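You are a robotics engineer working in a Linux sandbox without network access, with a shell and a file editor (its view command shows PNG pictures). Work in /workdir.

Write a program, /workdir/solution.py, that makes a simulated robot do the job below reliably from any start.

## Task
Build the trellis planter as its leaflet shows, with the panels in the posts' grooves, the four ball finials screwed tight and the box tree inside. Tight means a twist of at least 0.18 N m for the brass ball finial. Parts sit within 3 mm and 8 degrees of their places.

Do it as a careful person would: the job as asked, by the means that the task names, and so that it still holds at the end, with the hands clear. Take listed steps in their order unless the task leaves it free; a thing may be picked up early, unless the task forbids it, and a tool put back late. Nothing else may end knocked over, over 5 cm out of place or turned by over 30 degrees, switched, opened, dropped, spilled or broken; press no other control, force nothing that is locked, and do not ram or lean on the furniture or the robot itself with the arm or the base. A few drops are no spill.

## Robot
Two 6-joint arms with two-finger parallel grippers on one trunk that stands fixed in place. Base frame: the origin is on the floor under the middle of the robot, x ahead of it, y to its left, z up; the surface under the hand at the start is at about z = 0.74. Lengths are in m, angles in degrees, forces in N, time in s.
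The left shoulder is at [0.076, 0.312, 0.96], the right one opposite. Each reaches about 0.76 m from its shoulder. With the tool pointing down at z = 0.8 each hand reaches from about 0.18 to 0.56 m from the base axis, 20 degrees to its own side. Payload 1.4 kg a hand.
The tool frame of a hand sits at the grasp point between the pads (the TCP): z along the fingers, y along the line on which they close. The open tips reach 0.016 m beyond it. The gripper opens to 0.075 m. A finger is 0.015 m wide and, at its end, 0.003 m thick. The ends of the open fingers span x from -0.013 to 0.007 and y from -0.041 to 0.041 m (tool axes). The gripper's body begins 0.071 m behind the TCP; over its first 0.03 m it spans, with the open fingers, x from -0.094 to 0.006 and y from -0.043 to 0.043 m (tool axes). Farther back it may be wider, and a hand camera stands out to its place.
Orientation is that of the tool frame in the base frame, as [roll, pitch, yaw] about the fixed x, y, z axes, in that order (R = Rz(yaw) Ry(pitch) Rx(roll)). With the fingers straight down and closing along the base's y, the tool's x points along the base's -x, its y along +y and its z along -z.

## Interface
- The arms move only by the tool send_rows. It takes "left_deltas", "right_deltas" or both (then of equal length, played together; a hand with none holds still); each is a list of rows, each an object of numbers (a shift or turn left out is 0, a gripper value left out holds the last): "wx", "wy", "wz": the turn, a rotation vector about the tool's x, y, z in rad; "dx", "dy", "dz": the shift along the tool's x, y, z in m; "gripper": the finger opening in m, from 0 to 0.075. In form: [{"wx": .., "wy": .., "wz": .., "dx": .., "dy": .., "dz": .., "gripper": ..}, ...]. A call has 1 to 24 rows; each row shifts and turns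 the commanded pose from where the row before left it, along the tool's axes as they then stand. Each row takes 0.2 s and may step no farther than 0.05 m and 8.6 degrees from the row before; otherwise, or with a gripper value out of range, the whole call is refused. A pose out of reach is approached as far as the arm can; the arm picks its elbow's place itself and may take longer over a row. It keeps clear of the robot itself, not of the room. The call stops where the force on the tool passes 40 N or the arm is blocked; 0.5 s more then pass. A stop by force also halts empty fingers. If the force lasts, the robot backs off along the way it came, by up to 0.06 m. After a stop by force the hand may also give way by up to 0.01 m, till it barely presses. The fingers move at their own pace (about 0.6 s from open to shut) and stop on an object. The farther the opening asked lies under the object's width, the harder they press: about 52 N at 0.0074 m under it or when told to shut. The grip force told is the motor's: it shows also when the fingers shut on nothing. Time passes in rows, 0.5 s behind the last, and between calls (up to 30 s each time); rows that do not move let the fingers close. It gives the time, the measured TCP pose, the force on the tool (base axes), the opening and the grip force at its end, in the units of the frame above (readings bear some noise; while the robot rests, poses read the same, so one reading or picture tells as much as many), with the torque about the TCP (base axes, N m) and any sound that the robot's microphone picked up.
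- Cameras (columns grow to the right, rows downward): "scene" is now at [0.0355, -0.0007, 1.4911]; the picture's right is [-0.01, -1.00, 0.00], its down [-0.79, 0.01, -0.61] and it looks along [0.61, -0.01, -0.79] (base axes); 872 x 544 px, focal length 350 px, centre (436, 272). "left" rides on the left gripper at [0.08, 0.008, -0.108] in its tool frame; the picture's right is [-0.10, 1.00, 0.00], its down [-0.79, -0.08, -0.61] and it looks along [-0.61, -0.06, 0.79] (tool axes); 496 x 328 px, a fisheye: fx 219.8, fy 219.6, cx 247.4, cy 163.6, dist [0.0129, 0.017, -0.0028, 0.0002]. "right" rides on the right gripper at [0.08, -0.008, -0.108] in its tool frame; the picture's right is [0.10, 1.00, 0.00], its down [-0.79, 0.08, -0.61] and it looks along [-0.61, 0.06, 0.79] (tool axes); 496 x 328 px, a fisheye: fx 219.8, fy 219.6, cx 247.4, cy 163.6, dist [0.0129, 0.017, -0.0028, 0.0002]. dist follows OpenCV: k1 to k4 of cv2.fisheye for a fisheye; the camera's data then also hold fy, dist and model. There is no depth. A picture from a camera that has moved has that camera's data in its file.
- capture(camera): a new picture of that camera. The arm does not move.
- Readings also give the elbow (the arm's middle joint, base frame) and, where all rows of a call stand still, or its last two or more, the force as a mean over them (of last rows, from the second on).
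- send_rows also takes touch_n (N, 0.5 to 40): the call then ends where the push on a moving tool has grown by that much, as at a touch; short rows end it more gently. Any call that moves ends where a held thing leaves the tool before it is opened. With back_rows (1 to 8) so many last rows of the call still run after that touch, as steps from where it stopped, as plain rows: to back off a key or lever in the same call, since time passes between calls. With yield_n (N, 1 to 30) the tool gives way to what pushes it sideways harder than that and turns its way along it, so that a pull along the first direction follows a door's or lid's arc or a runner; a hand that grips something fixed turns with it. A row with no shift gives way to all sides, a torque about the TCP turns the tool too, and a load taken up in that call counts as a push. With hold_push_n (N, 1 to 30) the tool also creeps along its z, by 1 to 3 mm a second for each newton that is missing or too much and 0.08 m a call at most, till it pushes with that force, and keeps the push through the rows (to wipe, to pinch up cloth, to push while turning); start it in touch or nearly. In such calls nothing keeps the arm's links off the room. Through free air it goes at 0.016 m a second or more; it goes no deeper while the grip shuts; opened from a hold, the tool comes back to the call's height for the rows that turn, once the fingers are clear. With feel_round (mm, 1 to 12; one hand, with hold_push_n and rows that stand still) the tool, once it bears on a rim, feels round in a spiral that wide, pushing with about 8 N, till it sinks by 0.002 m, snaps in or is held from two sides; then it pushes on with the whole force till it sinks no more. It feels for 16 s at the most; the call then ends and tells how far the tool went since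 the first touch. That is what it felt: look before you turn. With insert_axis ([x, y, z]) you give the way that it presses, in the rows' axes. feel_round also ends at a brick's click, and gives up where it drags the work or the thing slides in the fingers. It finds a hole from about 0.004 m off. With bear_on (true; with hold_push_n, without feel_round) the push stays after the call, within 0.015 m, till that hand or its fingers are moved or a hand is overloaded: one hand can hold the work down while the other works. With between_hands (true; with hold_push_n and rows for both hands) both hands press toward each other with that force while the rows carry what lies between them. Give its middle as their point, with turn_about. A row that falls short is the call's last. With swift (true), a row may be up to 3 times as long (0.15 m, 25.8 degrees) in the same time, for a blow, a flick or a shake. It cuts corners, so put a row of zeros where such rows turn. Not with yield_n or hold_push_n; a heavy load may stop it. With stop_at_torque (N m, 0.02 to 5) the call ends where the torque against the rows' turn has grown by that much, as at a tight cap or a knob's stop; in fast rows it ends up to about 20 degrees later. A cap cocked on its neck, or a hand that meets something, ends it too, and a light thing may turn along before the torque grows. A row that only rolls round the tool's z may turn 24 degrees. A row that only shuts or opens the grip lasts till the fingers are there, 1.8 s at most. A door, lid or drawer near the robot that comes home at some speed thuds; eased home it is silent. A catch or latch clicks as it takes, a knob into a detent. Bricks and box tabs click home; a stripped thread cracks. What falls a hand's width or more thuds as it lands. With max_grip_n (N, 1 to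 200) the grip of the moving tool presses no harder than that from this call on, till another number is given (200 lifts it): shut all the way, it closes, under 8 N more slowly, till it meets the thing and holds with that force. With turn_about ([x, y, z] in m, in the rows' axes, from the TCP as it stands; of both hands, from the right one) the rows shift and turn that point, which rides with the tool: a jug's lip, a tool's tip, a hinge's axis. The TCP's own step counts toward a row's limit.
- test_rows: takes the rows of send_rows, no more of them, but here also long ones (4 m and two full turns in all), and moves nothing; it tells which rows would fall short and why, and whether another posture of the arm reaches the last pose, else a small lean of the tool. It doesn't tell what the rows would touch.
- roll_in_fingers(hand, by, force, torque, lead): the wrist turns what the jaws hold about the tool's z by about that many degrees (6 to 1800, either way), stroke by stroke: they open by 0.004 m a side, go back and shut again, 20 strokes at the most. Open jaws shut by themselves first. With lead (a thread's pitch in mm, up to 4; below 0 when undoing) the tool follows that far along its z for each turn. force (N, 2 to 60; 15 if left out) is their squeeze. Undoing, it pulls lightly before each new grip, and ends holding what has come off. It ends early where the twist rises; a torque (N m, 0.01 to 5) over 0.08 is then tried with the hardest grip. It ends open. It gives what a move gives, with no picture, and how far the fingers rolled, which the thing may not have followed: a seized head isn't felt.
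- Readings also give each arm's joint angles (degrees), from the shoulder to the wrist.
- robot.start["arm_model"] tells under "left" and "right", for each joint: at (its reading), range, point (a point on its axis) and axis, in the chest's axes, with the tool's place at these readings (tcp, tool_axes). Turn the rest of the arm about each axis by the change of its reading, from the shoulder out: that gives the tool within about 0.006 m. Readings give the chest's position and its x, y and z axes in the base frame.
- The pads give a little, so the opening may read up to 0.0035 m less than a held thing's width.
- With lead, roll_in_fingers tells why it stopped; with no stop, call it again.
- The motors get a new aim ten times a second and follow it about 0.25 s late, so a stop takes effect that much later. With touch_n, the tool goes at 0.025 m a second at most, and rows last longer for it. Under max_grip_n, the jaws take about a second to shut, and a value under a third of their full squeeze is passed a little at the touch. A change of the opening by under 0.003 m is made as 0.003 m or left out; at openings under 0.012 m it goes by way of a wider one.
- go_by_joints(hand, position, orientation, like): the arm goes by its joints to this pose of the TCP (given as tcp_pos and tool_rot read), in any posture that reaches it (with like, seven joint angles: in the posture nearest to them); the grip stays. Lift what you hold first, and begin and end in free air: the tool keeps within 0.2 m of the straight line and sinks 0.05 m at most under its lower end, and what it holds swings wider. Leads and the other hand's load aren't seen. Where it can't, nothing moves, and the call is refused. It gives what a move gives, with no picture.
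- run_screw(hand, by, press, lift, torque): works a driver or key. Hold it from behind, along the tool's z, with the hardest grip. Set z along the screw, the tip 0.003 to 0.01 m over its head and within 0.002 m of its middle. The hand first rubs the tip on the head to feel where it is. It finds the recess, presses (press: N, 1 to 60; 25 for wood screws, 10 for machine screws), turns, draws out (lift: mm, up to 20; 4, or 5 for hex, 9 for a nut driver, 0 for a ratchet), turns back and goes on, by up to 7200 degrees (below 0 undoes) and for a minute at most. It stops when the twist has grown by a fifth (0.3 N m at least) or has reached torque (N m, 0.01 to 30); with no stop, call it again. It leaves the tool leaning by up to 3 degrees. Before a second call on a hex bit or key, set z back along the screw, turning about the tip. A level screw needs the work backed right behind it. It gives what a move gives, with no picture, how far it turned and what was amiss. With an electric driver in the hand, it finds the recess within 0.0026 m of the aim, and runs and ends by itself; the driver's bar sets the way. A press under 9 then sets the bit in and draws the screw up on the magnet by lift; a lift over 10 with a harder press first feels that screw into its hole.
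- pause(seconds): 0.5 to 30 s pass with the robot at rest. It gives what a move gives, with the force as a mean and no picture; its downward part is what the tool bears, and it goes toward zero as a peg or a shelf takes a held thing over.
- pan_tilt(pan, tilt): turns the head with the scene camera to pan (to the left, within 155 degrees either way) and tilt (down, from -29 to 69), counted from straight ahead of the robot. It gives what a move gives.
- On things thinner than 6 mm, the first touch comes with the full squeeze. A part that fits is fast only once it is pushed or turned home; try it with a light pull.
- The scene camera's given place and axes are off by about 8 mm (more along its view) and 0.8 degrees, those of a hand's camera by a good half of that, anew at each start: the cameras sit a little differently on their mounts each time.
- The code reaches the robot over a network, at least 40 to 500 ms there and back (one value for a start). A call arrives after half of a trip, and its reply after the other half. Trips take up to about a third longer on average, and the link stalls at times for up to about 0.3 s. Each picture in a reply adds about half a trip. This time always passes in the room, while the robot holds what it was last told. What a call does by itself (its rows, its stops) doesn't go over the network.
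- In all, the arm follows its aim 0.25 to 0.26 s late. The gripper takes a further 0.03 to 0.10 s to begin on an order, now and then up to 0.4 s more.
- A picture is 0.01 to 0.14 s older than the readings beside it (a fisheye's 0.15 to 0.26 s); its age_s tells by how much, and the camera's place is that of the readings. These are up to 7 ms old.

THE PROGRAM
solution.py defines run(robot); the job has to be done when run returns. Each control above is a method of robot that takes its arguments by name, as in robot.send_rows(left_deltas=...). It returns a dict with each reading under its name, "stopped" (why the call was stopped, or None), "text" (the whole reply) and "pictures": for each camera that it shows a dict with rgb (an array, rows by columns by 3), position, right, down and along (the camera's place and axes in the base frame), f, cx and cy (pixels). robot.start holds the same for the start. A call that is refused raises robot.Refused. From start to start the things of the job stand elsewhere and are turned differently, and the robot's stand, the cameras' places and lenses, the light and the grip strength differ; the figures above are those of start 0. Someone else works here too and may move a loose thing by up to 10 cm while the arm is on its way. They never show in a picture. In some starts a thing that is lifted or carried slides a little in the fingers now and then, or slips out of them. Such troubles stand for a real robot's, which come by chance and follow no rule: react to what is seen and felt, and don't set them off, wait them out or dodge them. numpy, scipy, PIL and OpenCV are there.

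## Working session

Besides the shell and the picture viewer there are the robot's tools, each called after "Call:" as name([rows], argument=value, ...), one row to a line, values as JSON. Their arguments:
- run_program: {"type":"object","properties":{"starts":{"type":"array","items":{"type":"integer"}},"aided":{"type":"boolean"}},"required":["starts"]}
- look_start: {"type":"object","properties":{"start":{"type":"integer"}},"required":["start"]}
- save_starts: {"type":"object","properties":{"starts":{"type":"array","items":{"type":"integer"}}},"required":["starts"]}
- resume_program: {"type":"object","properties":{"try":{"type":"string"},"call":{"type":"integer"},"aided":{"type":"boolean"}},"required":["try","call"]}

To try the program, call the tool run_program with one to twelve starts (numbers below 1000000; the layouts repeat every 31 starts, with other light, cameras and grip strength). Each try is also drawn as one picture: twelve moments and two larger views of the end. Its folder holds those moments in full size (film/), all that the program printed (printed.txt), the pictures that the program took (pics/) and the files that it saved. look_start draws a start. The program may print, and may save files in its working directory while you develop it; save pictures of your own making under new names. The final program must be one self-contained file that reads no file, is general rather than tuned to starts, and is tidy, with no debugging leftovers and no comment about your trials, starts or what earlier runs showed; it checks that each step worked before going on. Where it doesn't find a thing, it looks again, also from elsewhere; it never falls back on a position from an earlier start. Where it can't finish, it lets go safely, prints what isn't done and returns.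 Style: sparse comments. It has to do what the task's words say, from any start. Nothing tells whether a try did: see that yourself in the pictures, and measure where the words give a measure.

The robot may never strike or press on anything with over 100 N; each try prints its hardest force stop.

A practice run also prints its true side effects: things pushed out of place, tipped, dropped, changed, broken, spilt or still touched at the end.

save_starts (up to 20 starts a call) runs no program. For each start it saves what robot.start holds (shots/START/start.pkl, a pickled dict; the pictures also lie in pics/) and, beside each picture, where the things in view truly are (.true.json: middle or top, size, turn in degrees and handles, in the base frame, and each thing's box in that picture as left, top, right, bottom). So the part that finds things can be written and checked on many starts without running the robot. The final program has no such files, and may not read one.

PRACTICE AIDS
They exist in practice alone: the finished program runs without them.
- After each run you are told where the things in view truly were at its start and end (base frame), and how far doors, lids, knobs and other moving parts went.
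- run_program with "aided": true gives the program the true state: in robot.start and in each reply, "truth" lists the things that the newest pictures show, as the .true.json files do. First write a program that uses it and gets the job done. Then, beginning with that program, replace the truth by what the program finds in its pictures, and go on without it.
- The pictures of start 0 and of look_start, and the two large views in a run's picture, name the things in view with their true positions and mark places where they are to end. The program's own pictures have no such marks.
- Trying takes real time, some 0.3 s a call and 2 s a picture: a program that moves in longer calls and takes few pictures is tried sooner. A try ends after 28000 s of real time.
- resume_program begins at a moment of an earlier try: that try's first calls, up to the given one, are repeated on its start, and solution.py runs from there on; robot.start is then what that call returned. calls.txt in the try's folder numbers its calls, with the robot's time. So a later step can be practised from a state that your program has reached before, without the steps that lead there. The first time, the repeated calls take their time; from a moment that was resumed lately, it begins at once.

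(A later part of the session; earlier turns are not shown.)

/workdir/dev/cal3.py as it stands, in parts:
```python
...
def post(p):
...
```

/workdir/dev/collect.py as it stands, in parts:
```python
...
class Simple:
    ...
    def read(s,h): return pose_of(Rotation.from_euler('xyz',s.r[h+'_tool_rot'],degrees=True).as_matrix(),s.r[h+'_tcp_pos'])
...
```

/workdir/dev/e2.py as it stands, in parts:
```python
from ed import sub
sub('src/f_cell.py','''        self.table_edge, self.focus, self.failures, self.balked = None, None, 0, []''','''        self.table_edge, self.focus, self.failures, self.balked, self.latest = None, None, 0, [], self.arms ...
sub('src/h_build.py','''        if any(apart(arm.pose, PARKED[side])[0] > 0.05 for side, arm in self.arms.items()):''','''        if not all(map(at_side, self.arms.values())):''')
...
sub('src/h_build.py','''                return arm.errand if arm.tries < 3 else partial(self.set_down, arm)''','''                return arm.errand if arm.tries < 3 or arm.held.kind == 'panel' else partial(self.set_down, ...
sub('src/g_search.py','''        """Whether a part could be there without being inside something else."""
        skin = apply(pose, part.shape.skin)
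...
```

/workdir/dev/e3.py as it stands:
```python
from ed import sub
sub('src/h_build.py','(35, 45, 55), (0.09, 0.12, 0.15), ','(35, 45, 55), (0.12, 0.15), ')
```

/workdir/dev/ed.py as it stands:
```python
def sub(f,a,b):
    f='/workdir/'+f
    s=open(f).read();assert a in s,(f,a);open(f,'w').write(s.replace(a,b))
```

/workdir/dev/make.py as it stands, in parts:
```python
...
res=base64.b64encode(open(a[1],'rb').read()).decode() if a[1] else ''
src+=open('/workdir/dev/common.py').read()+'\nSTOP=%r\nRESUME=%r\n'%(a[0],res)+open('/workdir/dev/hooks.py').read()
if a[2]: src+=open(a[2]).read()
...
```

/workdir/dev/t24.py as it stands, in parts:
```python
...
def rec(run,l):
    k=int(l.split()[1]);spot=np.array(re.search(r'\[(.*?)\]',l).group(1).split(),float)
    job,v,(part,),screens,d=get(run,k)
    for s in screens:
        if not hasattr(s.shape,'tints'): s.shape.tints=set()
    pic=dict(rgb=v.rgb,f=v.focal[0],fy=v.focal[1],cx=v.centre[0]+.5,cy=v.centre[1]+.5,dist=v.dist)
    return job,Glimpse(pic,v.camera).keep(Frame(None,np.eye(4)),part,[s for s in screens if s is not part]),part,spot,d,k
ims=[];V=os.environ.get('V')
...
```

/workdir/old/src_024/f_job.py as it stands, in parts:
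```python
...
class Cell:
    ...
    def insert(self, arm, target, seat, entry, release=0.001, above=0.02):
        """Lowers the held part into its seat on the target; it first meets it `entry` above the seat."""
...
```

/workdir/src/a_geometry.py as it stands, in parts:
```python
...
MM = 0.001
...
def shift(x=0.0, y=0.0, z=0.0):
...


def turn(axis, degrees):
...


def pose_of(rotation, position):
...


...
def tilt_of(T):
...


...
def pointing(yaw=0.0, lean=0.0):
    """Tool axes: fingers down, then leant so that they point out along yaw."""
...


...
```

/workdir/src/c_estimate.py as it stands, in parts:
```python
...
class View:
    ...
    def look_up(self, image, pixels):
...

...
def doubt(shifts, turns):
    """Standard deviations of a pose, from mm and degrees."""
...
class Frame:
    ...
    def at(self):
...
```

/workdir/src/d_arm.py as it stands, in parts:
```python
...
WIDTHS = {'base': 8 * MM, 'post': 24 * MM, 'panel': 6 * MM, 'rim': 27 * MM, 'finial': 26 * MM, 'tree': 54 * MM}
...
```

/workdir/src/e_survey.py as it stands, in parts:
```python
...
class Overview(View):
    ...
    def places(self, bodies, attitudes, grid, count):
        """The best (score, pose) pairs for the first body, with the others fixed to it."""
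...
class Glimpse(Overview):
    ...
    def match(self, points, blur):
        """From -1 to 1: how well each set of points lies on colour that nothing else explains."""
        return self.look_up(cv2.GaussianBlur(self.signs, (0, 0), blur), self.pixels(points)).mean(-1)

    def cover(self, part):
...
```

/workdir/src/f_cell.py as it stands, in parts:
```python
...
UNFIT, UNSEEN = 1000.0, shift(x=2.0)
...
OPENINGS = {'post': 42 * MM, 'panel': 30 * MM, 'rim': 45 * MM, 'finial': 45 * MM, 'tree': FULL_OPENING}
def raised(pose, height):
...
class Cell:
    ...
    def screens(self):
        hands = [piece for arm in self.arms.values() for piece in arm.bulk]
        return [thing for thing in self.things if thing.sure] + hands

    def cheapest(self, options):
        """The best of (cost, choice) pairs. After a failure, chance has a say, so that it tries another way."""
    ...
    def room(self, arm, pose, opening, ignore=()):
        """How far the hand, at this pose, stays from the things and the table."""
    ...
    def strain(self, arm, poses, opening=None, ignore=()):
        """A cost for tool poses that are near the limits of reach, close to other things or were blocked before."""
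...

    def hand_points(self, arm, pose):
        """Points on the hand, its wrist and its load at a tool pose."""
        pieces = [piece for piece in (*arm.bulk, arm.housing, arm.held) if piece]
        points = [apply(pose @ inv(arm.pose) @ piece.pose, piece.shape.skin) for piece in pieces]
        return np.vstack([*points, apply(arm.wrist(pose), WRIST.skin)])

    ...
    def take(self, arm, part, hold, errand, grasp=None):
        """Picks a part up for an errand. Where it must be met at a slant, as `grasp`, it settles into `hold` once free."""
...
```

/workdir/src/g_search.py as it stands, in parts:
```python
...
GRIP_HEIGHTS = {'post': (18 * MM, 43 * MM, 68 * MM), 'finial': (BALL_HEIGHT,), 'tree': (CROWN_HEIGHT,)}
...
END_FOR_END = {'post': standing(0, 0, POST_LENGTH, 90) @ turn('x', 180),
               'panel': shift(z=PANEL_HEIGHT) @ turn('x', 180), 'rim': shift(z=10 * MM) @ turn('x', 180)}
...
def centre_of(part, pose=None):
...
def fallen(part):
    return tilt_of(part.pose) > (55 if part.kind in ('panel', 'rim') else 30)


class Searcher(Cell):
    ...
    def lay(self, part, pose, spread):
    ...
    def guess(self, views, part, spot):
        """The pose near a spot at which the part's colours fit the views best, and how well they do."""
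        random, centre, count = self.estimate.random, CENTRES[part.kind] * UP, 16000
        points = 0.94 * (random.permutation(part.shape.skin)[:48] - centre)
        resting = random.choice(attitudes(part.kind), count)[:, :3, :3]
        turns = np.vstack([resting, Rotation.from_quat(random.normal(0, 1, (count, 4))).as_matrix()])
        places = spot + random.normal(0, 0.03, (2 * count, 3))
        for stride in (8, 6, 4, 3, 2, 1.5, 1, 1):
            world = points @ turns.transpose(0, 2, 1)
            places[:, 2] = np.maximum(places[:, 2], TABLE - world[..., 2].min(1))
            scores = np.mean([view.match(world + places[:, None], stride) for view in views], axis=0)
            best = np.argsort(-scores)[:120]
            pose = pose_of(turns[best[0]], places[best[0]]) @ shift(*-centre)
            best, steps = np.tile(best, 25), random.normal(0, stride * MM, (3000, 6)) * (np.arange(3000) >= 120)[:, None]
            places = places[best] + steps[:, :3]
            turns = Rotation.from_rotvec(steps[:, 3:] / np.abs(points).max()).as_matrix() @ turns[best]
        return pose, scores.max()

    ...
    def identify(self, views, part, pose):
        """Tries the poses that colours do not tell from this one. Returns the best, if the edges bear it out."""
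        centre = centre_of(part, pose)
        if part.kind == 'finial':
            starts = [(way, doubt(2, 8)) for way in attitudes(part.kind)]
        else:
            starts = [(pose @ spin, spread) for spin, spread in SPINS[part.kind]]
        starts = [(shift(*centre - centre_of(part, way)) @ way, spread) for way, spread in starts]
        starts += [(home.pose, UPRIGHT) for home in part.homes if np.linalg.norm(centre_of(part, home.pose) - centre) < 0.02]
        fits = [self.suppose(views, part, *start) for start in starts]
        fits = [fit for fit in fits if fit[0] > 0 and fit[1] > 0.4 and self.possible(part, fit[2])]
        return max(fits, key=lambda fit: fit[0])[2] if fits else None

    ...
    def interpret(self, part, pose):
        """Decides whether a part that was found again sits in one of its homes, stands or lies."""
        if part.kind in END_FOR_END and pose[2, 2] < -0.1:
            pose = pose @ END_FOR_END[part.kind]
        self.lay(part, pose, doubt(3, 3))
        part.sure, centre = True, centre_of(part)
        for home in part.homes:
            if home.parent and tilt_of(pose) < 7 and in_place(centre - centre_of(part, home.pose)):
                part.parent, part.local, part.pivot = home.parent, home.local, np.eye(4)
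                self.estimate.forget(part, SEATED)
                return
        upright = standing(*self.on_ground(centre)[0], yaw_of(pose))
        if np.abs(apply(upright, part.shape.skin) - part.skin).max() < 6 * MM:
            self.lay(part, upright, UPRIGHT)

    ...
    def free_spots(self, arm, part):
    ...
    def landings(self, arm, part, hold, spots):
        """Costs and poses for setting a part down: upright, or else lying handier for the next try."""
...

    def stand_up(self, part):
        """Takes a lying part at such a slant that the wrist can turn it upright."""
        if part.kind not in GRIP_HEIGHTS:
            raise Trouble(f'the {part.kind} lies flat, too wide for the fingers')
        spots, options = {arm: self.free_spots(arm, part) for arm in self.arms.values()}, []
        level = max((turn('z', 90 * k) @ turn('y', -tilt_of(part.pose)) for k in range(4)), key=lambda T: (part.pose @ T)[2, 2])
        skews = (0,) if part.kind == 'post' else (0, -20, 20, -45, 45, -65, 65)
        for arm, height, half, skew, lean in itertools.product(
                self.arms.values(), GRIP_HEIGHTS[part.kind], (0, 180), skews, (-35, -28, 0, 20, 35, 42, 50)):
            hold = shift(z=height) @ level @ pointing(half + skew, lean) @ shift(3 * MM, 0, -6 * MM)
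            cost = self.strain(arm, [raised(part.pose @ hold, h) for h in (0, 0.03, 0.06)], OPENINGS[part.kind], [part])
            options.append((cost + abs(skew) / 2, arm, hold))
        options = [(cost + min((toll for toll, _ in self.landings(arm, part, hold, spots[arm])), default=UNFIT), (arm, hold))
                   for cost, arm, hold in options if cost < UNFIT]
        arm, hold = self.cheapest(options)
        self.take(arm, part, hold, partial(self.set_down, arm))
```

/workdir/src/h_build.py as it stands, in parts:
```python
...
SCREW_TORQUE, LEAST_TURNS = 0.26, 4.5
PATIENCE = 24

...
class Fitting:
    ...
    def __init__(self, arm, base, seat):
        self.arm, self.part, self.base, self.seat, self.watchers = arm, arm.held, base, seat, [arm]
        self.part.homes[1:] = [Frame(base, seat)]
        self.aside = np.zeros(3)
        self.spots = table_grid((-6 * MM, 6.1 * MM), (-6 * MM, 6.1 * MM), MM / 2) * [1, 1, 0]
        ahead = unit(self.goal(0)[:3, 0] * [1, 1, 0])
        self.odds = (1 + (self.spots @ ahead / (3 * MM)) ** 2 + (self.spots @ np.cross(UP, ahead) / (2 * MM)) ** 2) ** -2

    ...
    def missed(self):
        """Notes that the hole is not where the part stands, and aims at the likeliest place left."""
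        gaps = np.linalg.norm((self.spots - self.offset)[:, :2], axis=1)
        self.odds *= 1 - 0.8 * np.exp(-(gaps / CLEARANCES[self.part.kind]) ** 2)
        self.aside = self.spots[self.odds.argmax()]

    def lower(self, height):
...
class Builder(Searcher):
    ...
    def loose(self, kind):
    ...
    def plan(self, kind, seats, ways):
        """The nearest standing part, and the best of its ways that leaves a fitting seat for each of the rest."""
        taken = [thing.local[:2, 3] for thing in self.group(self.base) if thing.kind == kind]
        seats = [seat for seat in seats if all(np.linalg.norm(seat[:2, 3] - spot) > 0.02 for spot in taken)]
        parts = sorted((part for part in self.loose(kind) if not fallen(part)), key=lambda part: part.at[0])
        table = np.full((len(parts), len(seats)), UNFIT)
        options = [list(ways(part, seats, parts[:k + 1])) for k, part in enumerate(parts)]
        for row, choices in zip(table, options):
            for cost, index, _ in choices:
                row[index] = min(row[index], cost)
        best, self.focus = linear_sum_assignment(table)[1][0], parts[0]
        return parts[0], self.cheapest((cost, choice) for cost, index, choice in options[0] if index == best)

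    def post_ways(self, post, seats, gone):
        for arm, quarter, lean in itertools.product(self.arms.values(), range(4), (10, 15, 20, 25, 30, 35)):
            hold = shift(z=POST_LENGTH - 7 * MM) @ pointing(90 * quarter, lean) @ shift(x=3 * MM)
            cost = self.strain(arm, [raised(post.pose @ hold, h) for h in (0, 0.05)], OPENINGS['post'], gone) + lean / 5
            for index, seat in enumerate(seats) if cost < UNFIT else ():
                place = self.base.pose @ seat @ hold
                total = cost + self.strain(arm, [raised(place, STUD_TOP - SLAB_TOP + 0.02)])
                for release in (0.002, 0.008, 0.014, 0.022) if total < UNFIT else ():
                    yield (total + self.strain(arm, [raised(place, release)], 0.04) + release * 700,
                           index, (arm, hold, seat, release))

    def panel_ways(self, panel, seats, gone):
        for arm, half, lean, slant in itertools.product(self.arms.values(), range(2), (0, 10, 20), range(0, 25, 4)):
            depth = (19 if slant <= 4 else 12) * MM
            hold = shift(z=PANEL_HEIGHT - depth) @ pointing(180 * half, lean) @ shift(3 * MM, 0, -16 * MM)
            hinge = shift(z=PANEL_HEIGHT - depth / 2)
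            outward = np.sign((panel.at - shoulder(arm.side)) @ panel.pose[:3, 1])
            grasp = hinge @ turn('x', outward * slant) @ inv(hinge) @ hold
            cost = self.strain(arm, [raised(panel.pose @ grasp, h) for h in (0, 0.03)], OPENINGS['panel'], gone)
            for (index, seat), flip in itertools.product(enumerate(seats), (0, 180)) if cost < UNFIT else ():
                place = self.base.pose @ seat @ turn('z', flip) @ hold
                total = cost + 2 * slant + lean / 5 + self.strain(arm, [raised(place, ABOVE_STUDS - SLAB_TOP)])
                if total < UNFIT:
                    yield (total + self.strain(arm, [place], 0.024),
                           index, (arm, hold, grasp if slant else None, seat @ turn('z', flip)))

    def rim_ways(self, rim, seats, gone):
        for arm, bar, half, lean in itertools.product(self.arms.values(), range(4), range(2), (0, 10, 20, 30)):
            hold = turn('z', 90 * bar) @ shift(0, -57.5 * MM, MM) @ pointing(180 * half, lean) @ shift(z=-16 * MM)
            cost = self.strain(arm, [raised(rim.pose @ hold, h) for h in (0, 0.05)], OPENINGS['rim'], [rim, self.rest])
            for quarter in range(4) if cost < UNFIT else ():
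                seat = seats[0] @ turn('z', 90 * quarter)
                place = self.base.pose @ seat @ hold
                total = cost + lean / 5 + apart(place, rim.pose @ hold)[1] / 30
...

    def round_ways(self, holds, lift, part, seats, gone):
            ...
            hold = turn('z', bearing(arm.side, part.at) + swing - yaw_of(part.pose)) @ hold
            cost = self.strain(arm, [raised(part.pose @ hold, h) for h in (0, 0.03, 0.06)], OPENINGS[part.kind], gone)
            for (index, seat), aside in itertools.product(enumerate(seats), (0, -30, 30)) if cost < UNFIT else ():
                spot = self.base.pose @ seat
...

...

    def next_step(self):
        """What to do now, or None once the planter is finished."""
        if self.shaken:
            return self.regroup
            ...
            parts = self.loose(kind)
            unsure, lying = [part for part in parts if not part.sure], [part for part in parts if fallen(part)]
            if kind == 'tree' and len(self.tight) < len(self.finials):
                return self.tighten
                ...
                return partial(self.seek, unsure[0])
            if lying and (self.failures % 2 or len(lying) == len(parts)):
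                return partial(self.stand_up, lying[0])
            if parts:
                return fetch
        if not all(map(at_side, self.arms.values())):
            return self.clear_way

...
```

View /workdir/v/b.png

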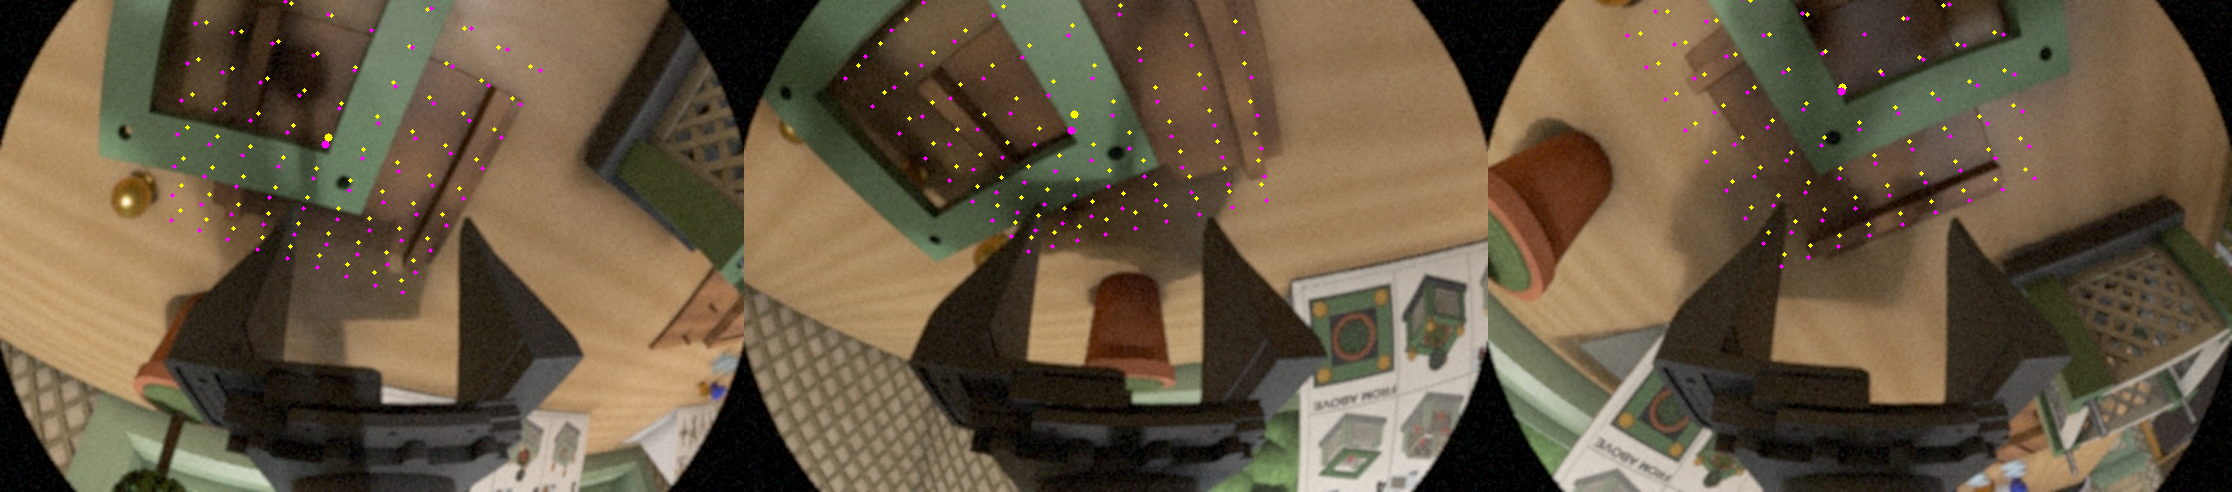

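View /workdir/v/a.png

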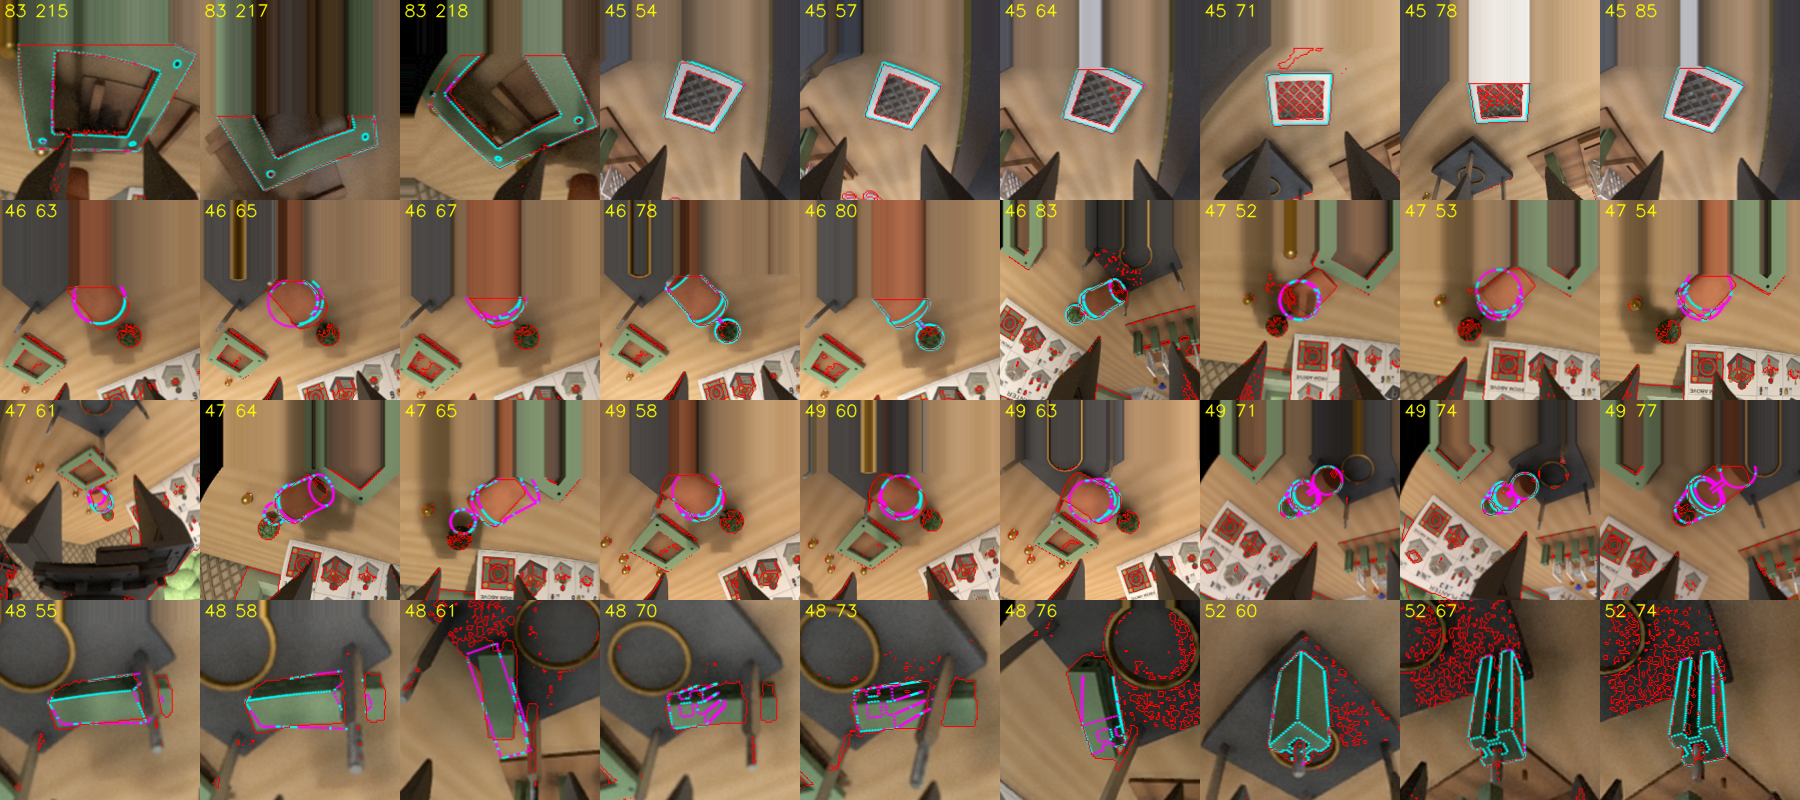

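```bash
cd /workdir; cat > /tmp/e4.py <<'E'
import sys;sys.path.insert(0,'/workdir/dev')
from ed import sub
sub('src/e_survey.py','''        """From -1 to 1: how well each set of points lies on colour that nothing else explains."""
        return self.look_up(cv2.GaussianBlur(self.signs, (0, 0), blur), self.pixels(points)).mean(-1)
''','''        """How well each set of points lies on colour that nothing else explains (-1 to 1), and how wide it spreads."""
        pixels = self.pixels(points)
        return self.look_up(cv2.GaussianBlur(self.signs, (0, 0), blur), pixels).mean(1), pixels.var(1).sum(1) ** 0.5
''')
sub('src/g_search.py','''            scores = np.mean([view.match(world + places[:, None], stride) for view in views], axis=0)
            best = np.argsort(-scores)[:120]
            pose = pose_of(turns[best[0]], places[best[0]]) @ shift(*-centre)
''','''            scores, widths = np.mean([view.match(world + places[:, None], stride) for view in views], axis=0)
            best = np.argsort(-scores * widths)[:120]
            pose, score = pose_of(turns[best[0]], places[best[0]]) @ shift(*-centre), scores[best[0]]
''')
sub('src/g_search.py',"return pose, scores.max()","return pose, score")
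sub('src/f_cell.py',"return [thing for thing in self.things if thing.sure] + hands","return [thing for thing in self.things if thing.sure and thing is not self.rest] + hands")
E
python /tmp/e4.py; cd dev; sed -i 's/\[s for s in screens if s is not part\]/[s for s in screens if s is not part and s is not job.rest]/' t24.py; KINDS=none python t24.py 032_start83:p3 028_start45:p3,6 028_start46:p3,8 028_start47:p3,8 028_start49:p3,8 028_start48:p3,8 028_start52:p3 2>&1 | cut -c1-100;  KINDS=post python t24.py 032_start82 032_start87 2>&1 | cut -c1-150; KINDS=none python t24.py 028_start46:p3,8 028_start47:p3,8 028_start49:p3,8 028_start48:p3,8  >/dev/null
```

```text
32_start83 218 3+1s ['0.81', '0.70', '0.56'] colour [ 418. -225.  769.] tilt 165 az -84 | OLD 20 rig
      1381 0.65 [ 418. -227.  769.] tilt 167 az -67  True 
28_start45 64 2+1s ['0.66', '0.78', '0.68'] colour [239. 183. 751.] tilt 92 az -36 | OLD 1 left [0.2
      188 0.97 [239. 185. 746.] tilt 90 az -36  True 
28_start45 85 2+1s ['0.97', '0.79', '0.73'] colour [237. 185. 749.] tilt 86 az 146 | OLD 2 left [0.2
      390 0.98 [237. 185. 745.] tilt 90 az 144  True 
28_start46 67 2+1s ['0.54', '0.84', '0.57'] colour [450.  88. 814.] tilt 64 az 155 | OLD 0 left [0.3
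      313 0.27 [451.  85. 814.] tilt 54 az 152  False NONE
28_start46 83 2+1s ['0.81', '0.79', '0.89'] colour [462.  73. 779.] tilt 95 az 4 | OLD 9 left [0.47 
      589 0.81 [459.  75. 784.] tilt 99 az 1  True 
28_start47 54 2+1s ['0.80', '0.71', '0.77'] colour [ 513. -248.  788.] tilt 104 az -12 | OLD 7 right
      206 0.22 [ 515. -248.  787.] tilt 105 az -14  False NONE
28_start47 65 2+1s ['0.09', '0.32', '0.72'] colour [ 557. -257.  773.] tilt 82 az -27 | OLD 8 right 
      503 0.81 [ 568. -261.  775.] tilt 82 az -34  True 
28_start49 63 3+1s ['0.66', '0.96', '0.97'] colour [425. -13. 773.] tilt 82 az 13 | OLD 6 left [0.33
      619 0.64 [429.  -6. 780.] tilt 96 az 5  False NONE
28_start49 77 3+1s ['0.94', '0.97', '0.92'] colour [480.   4. 779.] tilt 94 az 176 | OLD 0 left [0.2
      338 0.40 [479.   2. 776.] tilt 79 az -179  True 
28_start48 61 3+9s ['0.90', '0.80', '0.77'] colour [394.  83. 776.] tilt 90 az 59 | OLD 4 left [0.37
      363 0.77 [393.  85. 778.] tilt 90 az 58  True 
28_start48 76 2+7s ['0.83', '0.79', '0.87'] colour [387.  88. 787.] tilt 80 az 68 | OLD 8 left [0.42
      382 0.68 [391.  86. 781.] tilt 89 az 59  True 
28_start52 74 3+9s ['0.98', '0.92', '0.89'] colour [286.  80. 802.] tilt 171 az -114 | OLD 1 left [0
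      555 0.86 [281.  77. 809.] tilt 0 az 28  True 
32_start82 64 3+10s ['0.92', '0.87', '0.73'] colour [452. 216. 760.] tilt 87 az -10 | OLD post None [493.1 209.1 760.1 | 123.5 89.5 -65.1] tilt 90
      311 0.85 [451. 216. 760.] tilt 90 az -9  True 
32_start82 78 3+10s ['0.97', '0.93', '0.84'] colour [452. 217. 758.] tilt 95 az 172 | OLD post None [493.0 209.2 759.4 | 157.6 88.7 -31.0] tilt 91
      338 0.79 [451. 215. 758.] tilt 92 az 171  True 
32_start82 148 2+8s ['0.94', '0.68', '0.76'] colour [505. 117. 788.] tilt 7 az -92 | OLD post None [505.6 115.5 740.0 | 0.0 0.0 -100.2] tilt 0
      448 0.89 [506. 117. 784.] tilt 0 az 98  True 
32_start87 87 2+7s ['0.75', '0.62', '0.71'] colour [486. 228. 801.] tilt 24 az -15 | OLD post None [470.5 230.8 760.6 | 22.3 -3.9 81.8] tilt 23
      449 0.83 [485. 228. 800.] tilt 22 az -17  True 
32_start87 148 3+9s ['0.65', '0.66', '0.44'] colour [421. -41. 786.] tilt 1 az -121 | OLD post None [421.0 -39.0 740.0 | 0.0 0.0 171.0] tilt 0
      246 0.85 [421. -39. 784.] tilt 0 az -146  True 
32_start87 163 3+9s ['0.73', '0.48', '0.48'] colour [422. -39. 783.] tilt 5 az -84 | OLD post None [421.2 -39.3 740.0 | 0.0 0.0 170.9] tilt 0
      253 0.83 [422. -38. 783.] tilt 1 az -30  True 
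32_start87 176 3+10s ['0.94', '0.89', '0.69'] colour [423. -31. 784.] tilt 178 az -95 | OLD post None [421.7 -37.1 740.0 | 0.0 0.0 172.9] tilt 0
      299 0.89 [422. -36. 783.] tilt 179 az -100  True 
32_start87 192 3+9s ['0.76', '0.31', '0.44'] colour [423. -35. 784.] tilt 178 az -81 | OLD post None [421.5 -38.2 740.0 | 0.0 0.0 171.5] tilt 0
      157 0.73 [422. -38. 784.] tilt 180 az -54  True 
32_start87 205 3+10s ['0.90', '0.73', '0.71'] colour [423. -33. 787.] tilt 2 az 134 | OLD post None [421.9 -37.6 740.0 | 0.0 0.0 171.5] tilt 0
      334 0.85 [422. -36. 784.] tilt 0 az -23  True 
32_start87 219 2+8s ['0.56', '0.24', '0.15'] colour [ 436. -129.  759.] tilt 95 az -163 | OLD post None [400.2 -34.7 748.1 | 38.6 -0.0 83.9] tilt 39
      60 0.68 [ 439. -130.  758.] tilt 93 az -163  True 
32_start87 243 3+9s ['0.95', '0.84', '0.82'] colour [503. 126. 756.] tilt 91 az 87 | OLD post None [501.6 82.6 752.1 | -87.0 89.9 0.5] tilt 90
      245 0.82 [503. 126. 753.] tilt 90 az 87  True 
```

View /workdir/v/a.png

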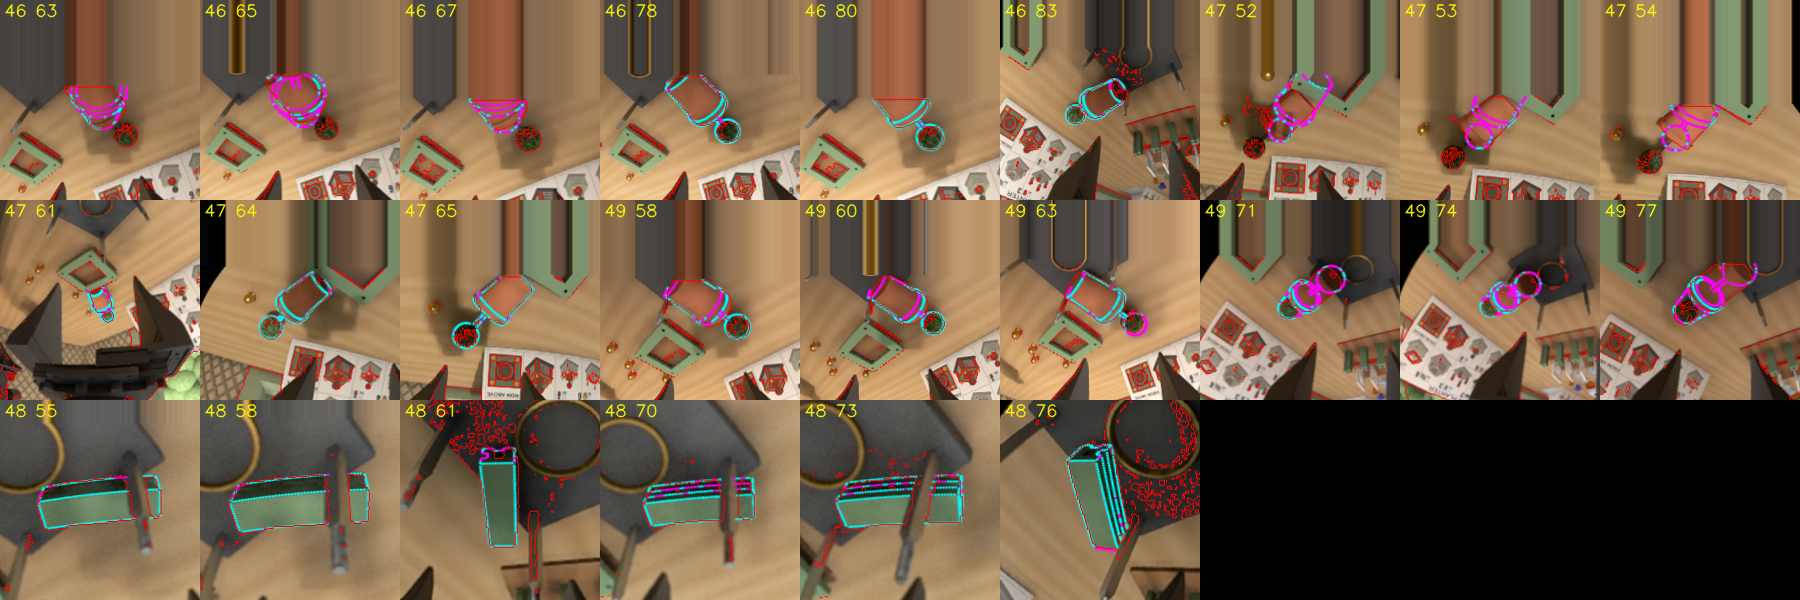

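```bash
cd /workdir; cat > /tmp/e5.py <<'E'
import sys;sys.path.insert(0,'/workdir/dev')
from ed import sub
G='src/g_search.py';H='src/h_build.py';F='src/f_cell.py'
sub(G,'''        if part.kind in END_FOR_END and pose[2, 2] < -0.1:
            pose = pose @ END_FOR_END[part.kind]
        self.lay(part, pose, doubt(3, 3))
''','''        self.lay(part, pose, doubt(3, 3))
''')
sub(G,'''        centre = centre_of(part, pose)
        if part.kind == 'finial':
''','''        centre = centre_of(part, pose)
        if part.kind in END_FOR_END and pose[2, 2] < 0:
            pose = pose @ END_FOR_END[part.kind]
        if part.kind == 'finial':
''')
sub(G,"return tilt_of(part.pose) > (55 if part.kind in ('panel', 'rim') else 30)","return part.kind in GRIP_HEIGHTS and tilt_of(part.pose) > 30")
s=open('/workdir/'+G).read()
a=s.index('    def stand_up(')
s=s[:a]+'''    def stand_up(self, part):
        """Moves a part to a free spot. One that lies is taken at such a slant that the wrist can turn it upright."""
        spots, options = {arm: self.free_spots(arm, part) for arm in self.arms.values()}, []
        rolls, skews = range(0, 360, 5), (0, -20, 20, -45, 45, -65, 65)
        if part.kind == 'post':
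            rolls, skews = range(0, 360, 90), (0,) if fallen(part) else (0, 90)
        level = max((turn('z', roll) @ turn('y', -tilt_of(part.pose)) for roll in rolls), key=lambda T: (part.pose @ T)[2, 2])
        for arm, height, half, skew, lean in itertools.product(
                self.arms.values(), GRIP_HEIGHTS[part.kind], (0, 180), skews, (-35, -28, 0, 20, 35, 42, 50)):
            hold = shift(z=height) @ level @ pointing(half + skew, lean) @ shift(3 * MM, 0, -6 * MM)
            options.append((self.grasping(arm, part, hold, [part], 0.06) + abs(skew) / 2, arm, hold))
        options = [(cost + min((toll for toll, _ in self.landings(arm, part, hold, spots[arm])), default=UNFIT), (arm, hold))
                   for cost, arm, hold in options if cost < UNFIT]
        arm, hold = self.cheapest(options)
        self.take(arm, part, hold, partial(self.set_down, arm))
'''
open('/workdir/'+G,'w').write(s)
sub(F,'''    def hand_points(self''','''    def grasping(self, arm, part, hold, gone, lift):
        """The strain of taking a part and lifting it. Nothing else may come between the fingers."""
        pose = part.pose @ hold
        cost = self.strain(arm, [raised(pose, share * lift) for share in (0, 0.5, 1)], OPENINGS[part.kind], gone)
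        return cost if cost < UNFIT and self.room(arm, pose, WIDTHS[part.kind], gone) > MM else UNFIT

    def hand_points(self''')
sub(H,"cost = self.strain(arm, [raised(post.pose @ hold, h) for h in (0, 0.05)], OPENINGS['post'], gone) + lean / 5","cost = self.grasping(arm, post, hold, gone, 0.05) + lean / 5")
sub(H,"cost = self.strain(arm, [raised(panel.pose @ grasp, h) for h in (0, 0.03)], OPENINGS['panel'], gone)","cost = self.grasping(arm, panel, grasp, gone, 0.03)")
sub(H,"cost = self.strain(arm, [raised(rim.pose @ hold, h) for h in (0, 0.05)], OPENINGS['rim'], [rim, self.rest])","cost = self.grasping(arm, rim, hold, [rim, self.rest], 0.05)")
sub(H,"cost = self.strain(arm, [raised(part.pose @ hold, h) for h in (0, 0.03, 0.06)], OPENINGS[part.kind], gone)","cost = self.grasping(arm, part, hold, gone, 0.06)")
sub(H,'''        for arm, half, lean, slant in itertools.product(self.arms.values(), range(2), (0, 10, 20), range(0, 25, 4)):
            depth = (19 if slant <= 4 else 12) * MM
''','''        slants = range(-48, 49, 8) if panel.stray else range(0, 25, 4)
        for arm, half, lean, slant in itertools.product(self.arms.values(), range(2), (0, 10, 20), slants):
            depth = (19 if abs(slant) <= 4 else 12) * MM
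''')
sub(H,"total = cost + 2 * slant + lean / 5","total = cost + 2 * abs(slant) + lean / 5")
sub(H,'''        parts = sorted((part for part in self.loose(kind) if not fallen(part)), key=lambda part: part.at[0])
''','''        parts = sorted((part for part in self.loose(kind) if not fallen(part)), key=lambda part: (part.stray, part.at[0]))
''')
sub(H,'''        self.aside = np.zeros(3)
''','''        self.aside, self.drift = np.zeros(3), np.zeros(3)
''')
sub(H,'''        """Notes that the hole is not where the part stands, and aims at the likeliest place left."""
''','''        """Notes that the hole is not where the part stands. Aims at the likeliest place left, allowing for the arm's drift."""
''')
sub(H,'''        self.aside = self.spots[self.odds.argmax()]
''','''        self.drift += 0.4 * (np.clip(self.offset - self.aside, -4 * MM, 4 * MM) * [1, 1, 0] - self.drift)
        self.aside = self.spots[self.odds.argmax()] - self.drift
''')
sub(H,'''            unsure, lying = [part for part in parts if not part.sure], [part for part in parts if fallen(part)]
''','''            unsure = [part for part in parts if not part.sure]
''')
sub(H,'''            if lying and (self.failures % 2 or len(lying) == len(parts)):
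                return partial(self.stand_up, lying[0])
            if parts:
                return fetch
''','''            if parts:
                return partial(self.pick_up, parts, fetch)
''')
sub(H,'''    def next_step(self):
''','''    def pick_up(self, parts, fetch):
        """Fetches one of the parts for its seat. If none can be had as it is, one that has fallen is set right."""
        steps = [fetch] * (not all(map(fallen, parts)))
        for part in parts:
            if part.stray and part.kind in GRIP_HEIGHTS:
                steps.insert(0 if fallen(part) and self.failures % 3 == 2 else len(steps), partial(self.stand_up, part))
        for step in steps[:-1]:
            with suppress(OutOfReach):
                return step()
        steps[-1]()

    def next_step(self):
''')
sub(H,"PATIENCE = 24","PATIENCE = 50")
E
python /tmp/e5.py; cat dev/dry.py | head -70
```

```text
"""Kinematic dry run of the plans on all layouts."""
from dv2 import *
import time,traceback,contextlib
G=load('abcdefgh');globals().update(G)
class Ref(Exception): pass
class Fake:
    Refused=Ref
    def __init__(s,st):
        s.start=pickle.load(open(f'/workdir/shots/{st}/start.pkl','rb'));s.T={k:read_pose(s.start,k) for k in SIGN};s.gap={k:.075 for k in SIGN};s.n=0
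    def reply(s):
        r=dict(stopped=None,text='');s.n+=1
        for k in SIGN:
            r[k+'_tcp_pos']=s.T[k][:3,3];r[k+'_tool_rot']=Rotation.from_matrix(s.T[k][:3,:3]).as_euler('xyz',degrees=True);r[k+'_finger_gap']=s.gap[k]
        return r
    def go_by_joints(s,hand,position,orientation):
        s.T[hand]=pose_of(Rotation.from_euler('xyz',orientation,degrees=True).as_matrix(),position);return s.reply()
    def roll_in_fingers(s,**k):
        r=s.reply();s.k=getattr(s,'k',0)+1;r['fingers rolled']=(3,1000,1000)[s.k%3];r['text']='rose to the torque';return r
    def send_rows(s,**k):
        for side in SIGN:
            for row in k.get(side+'_deltas',[]):
                s.T[side]=s.T[side]@step_pose(np.array([row.get(x,0) for x in ROW_KEYS]))
                if 'gripper' in row: s.gap[side]=row['gripper'] or s.width
        return s.reply()
def setup(st):
    R=Fake(st);job=Builder(R);th=truth(st)
    P=lambda t,z=TABLE,dy=0:standing(*t['centre'][:2],z,t['yaw']+dy)
    job.base.local=P(th['slate base'][0]);p=th['trellis panel'];job.rack.local=P(dict(centre=np.mean([t['centre'] for t in p],0),yaw=p[0]['yaw']),dy=90)@shift(y=-.13)
    job.rest.local=P(th['square top rim'][0]);job.rim.local=raised(job.rest.local,.017);job.tree.local=P(th['potted box tree'][0])
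    for f,t in zip(job.finials,th['brass ball finial']): f.local=P(t)
    for k in MASSES: MASSES[k]=1e-9
    for t in job.things: t.sure=True
    job.table_edge=.19
    job.picture=lambda arm:None;job.track=lambda *a:None;job.estimate.find=lambda *a:0;job.survey=job.clear_way;job.in_view=lambda *a:False
    job.leave=lambda fit,lift=.045,*a:(job.let_go(fit.arm,job.base,fit.seat),fit.arm.rise(lift))
    rf=job.reach_for
    def reach(arm,thing,*a,**k): R.width=WIDTHS.get(thing.kind,.008);job.target=thing;rf(arm,thing,*a,**k)
    job.reach_for=reach;job.target=None
    return R,job
def dry(st,verbose=False):
    R,job=setup(st);worst={};costs=[];name=''
    fo=Arm.follow
    def follow(self,path,**k):
        for q in list(path)[::2]:
            T=forward(self.side,q);m=self.margin(T)
            r=job.room(self,T,self.gap,[job.target,job.rest]+([job.base] if 'base' in name else []))*1000
            if self.held:
                pts=apply(T@inv(self.pose),self.held.skin)
                if k.get('free',True) and np.linalg.norm(path[-1]-path[0])>25:
                    r=min([r]+[1000*t.shape.distance(apply(inv(t.pose),pts)) for t in job.things if t is not self.held and t.kind not in('rack','rest')])
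            o=job.other(self);g=999
            if not at_side(o): g=KDTree(job.hand_points(o,o.pose)).query(job.hand_points(self,T)[::2])[0].min()*1000
            w=worst.setdefault(name,[99,99,999,999]);w[3]=min(w[3],g);w[0]=min(w[0],m);w[1]=min(w[1],r);w[2]=min(w[2],q[2])
        return fo(self,path,**k)
    Arm.follow=follow
    ch=job.cheapest
    def cheap(o): o=list(o);costs.append((name,min([x[0] for x in o],default=-1)));return ch(o)
    wa=job.watch
    def watch(fit):
        wa(fit);a=fit.watchers[1];place=job.base.pose@fit.seat;s=apply(place,POST_LENGTH*UP)-a.camera.at
        if verbose or os.environ.get('W'): print(a.side,a.joints.round(),brief(a.pose),'dist %.2f face %.2f'%(np.linalg.norm(s),abs(unit(s)@place[:3,1])))
    job.watch=watch
    job.cheapest=cheap;out='';job.clear_way()
    for i in range(60):
        step=job.next_step()
        if not step: break
        name=getattr(step,'func',step).__name__.replace('fetch_','')+str(len(job.group(job.base))+len(job.tight)-1)
        try: step()
        except Trouble as e:
            out+=' FAIL %s: %s'%(name,e)
```

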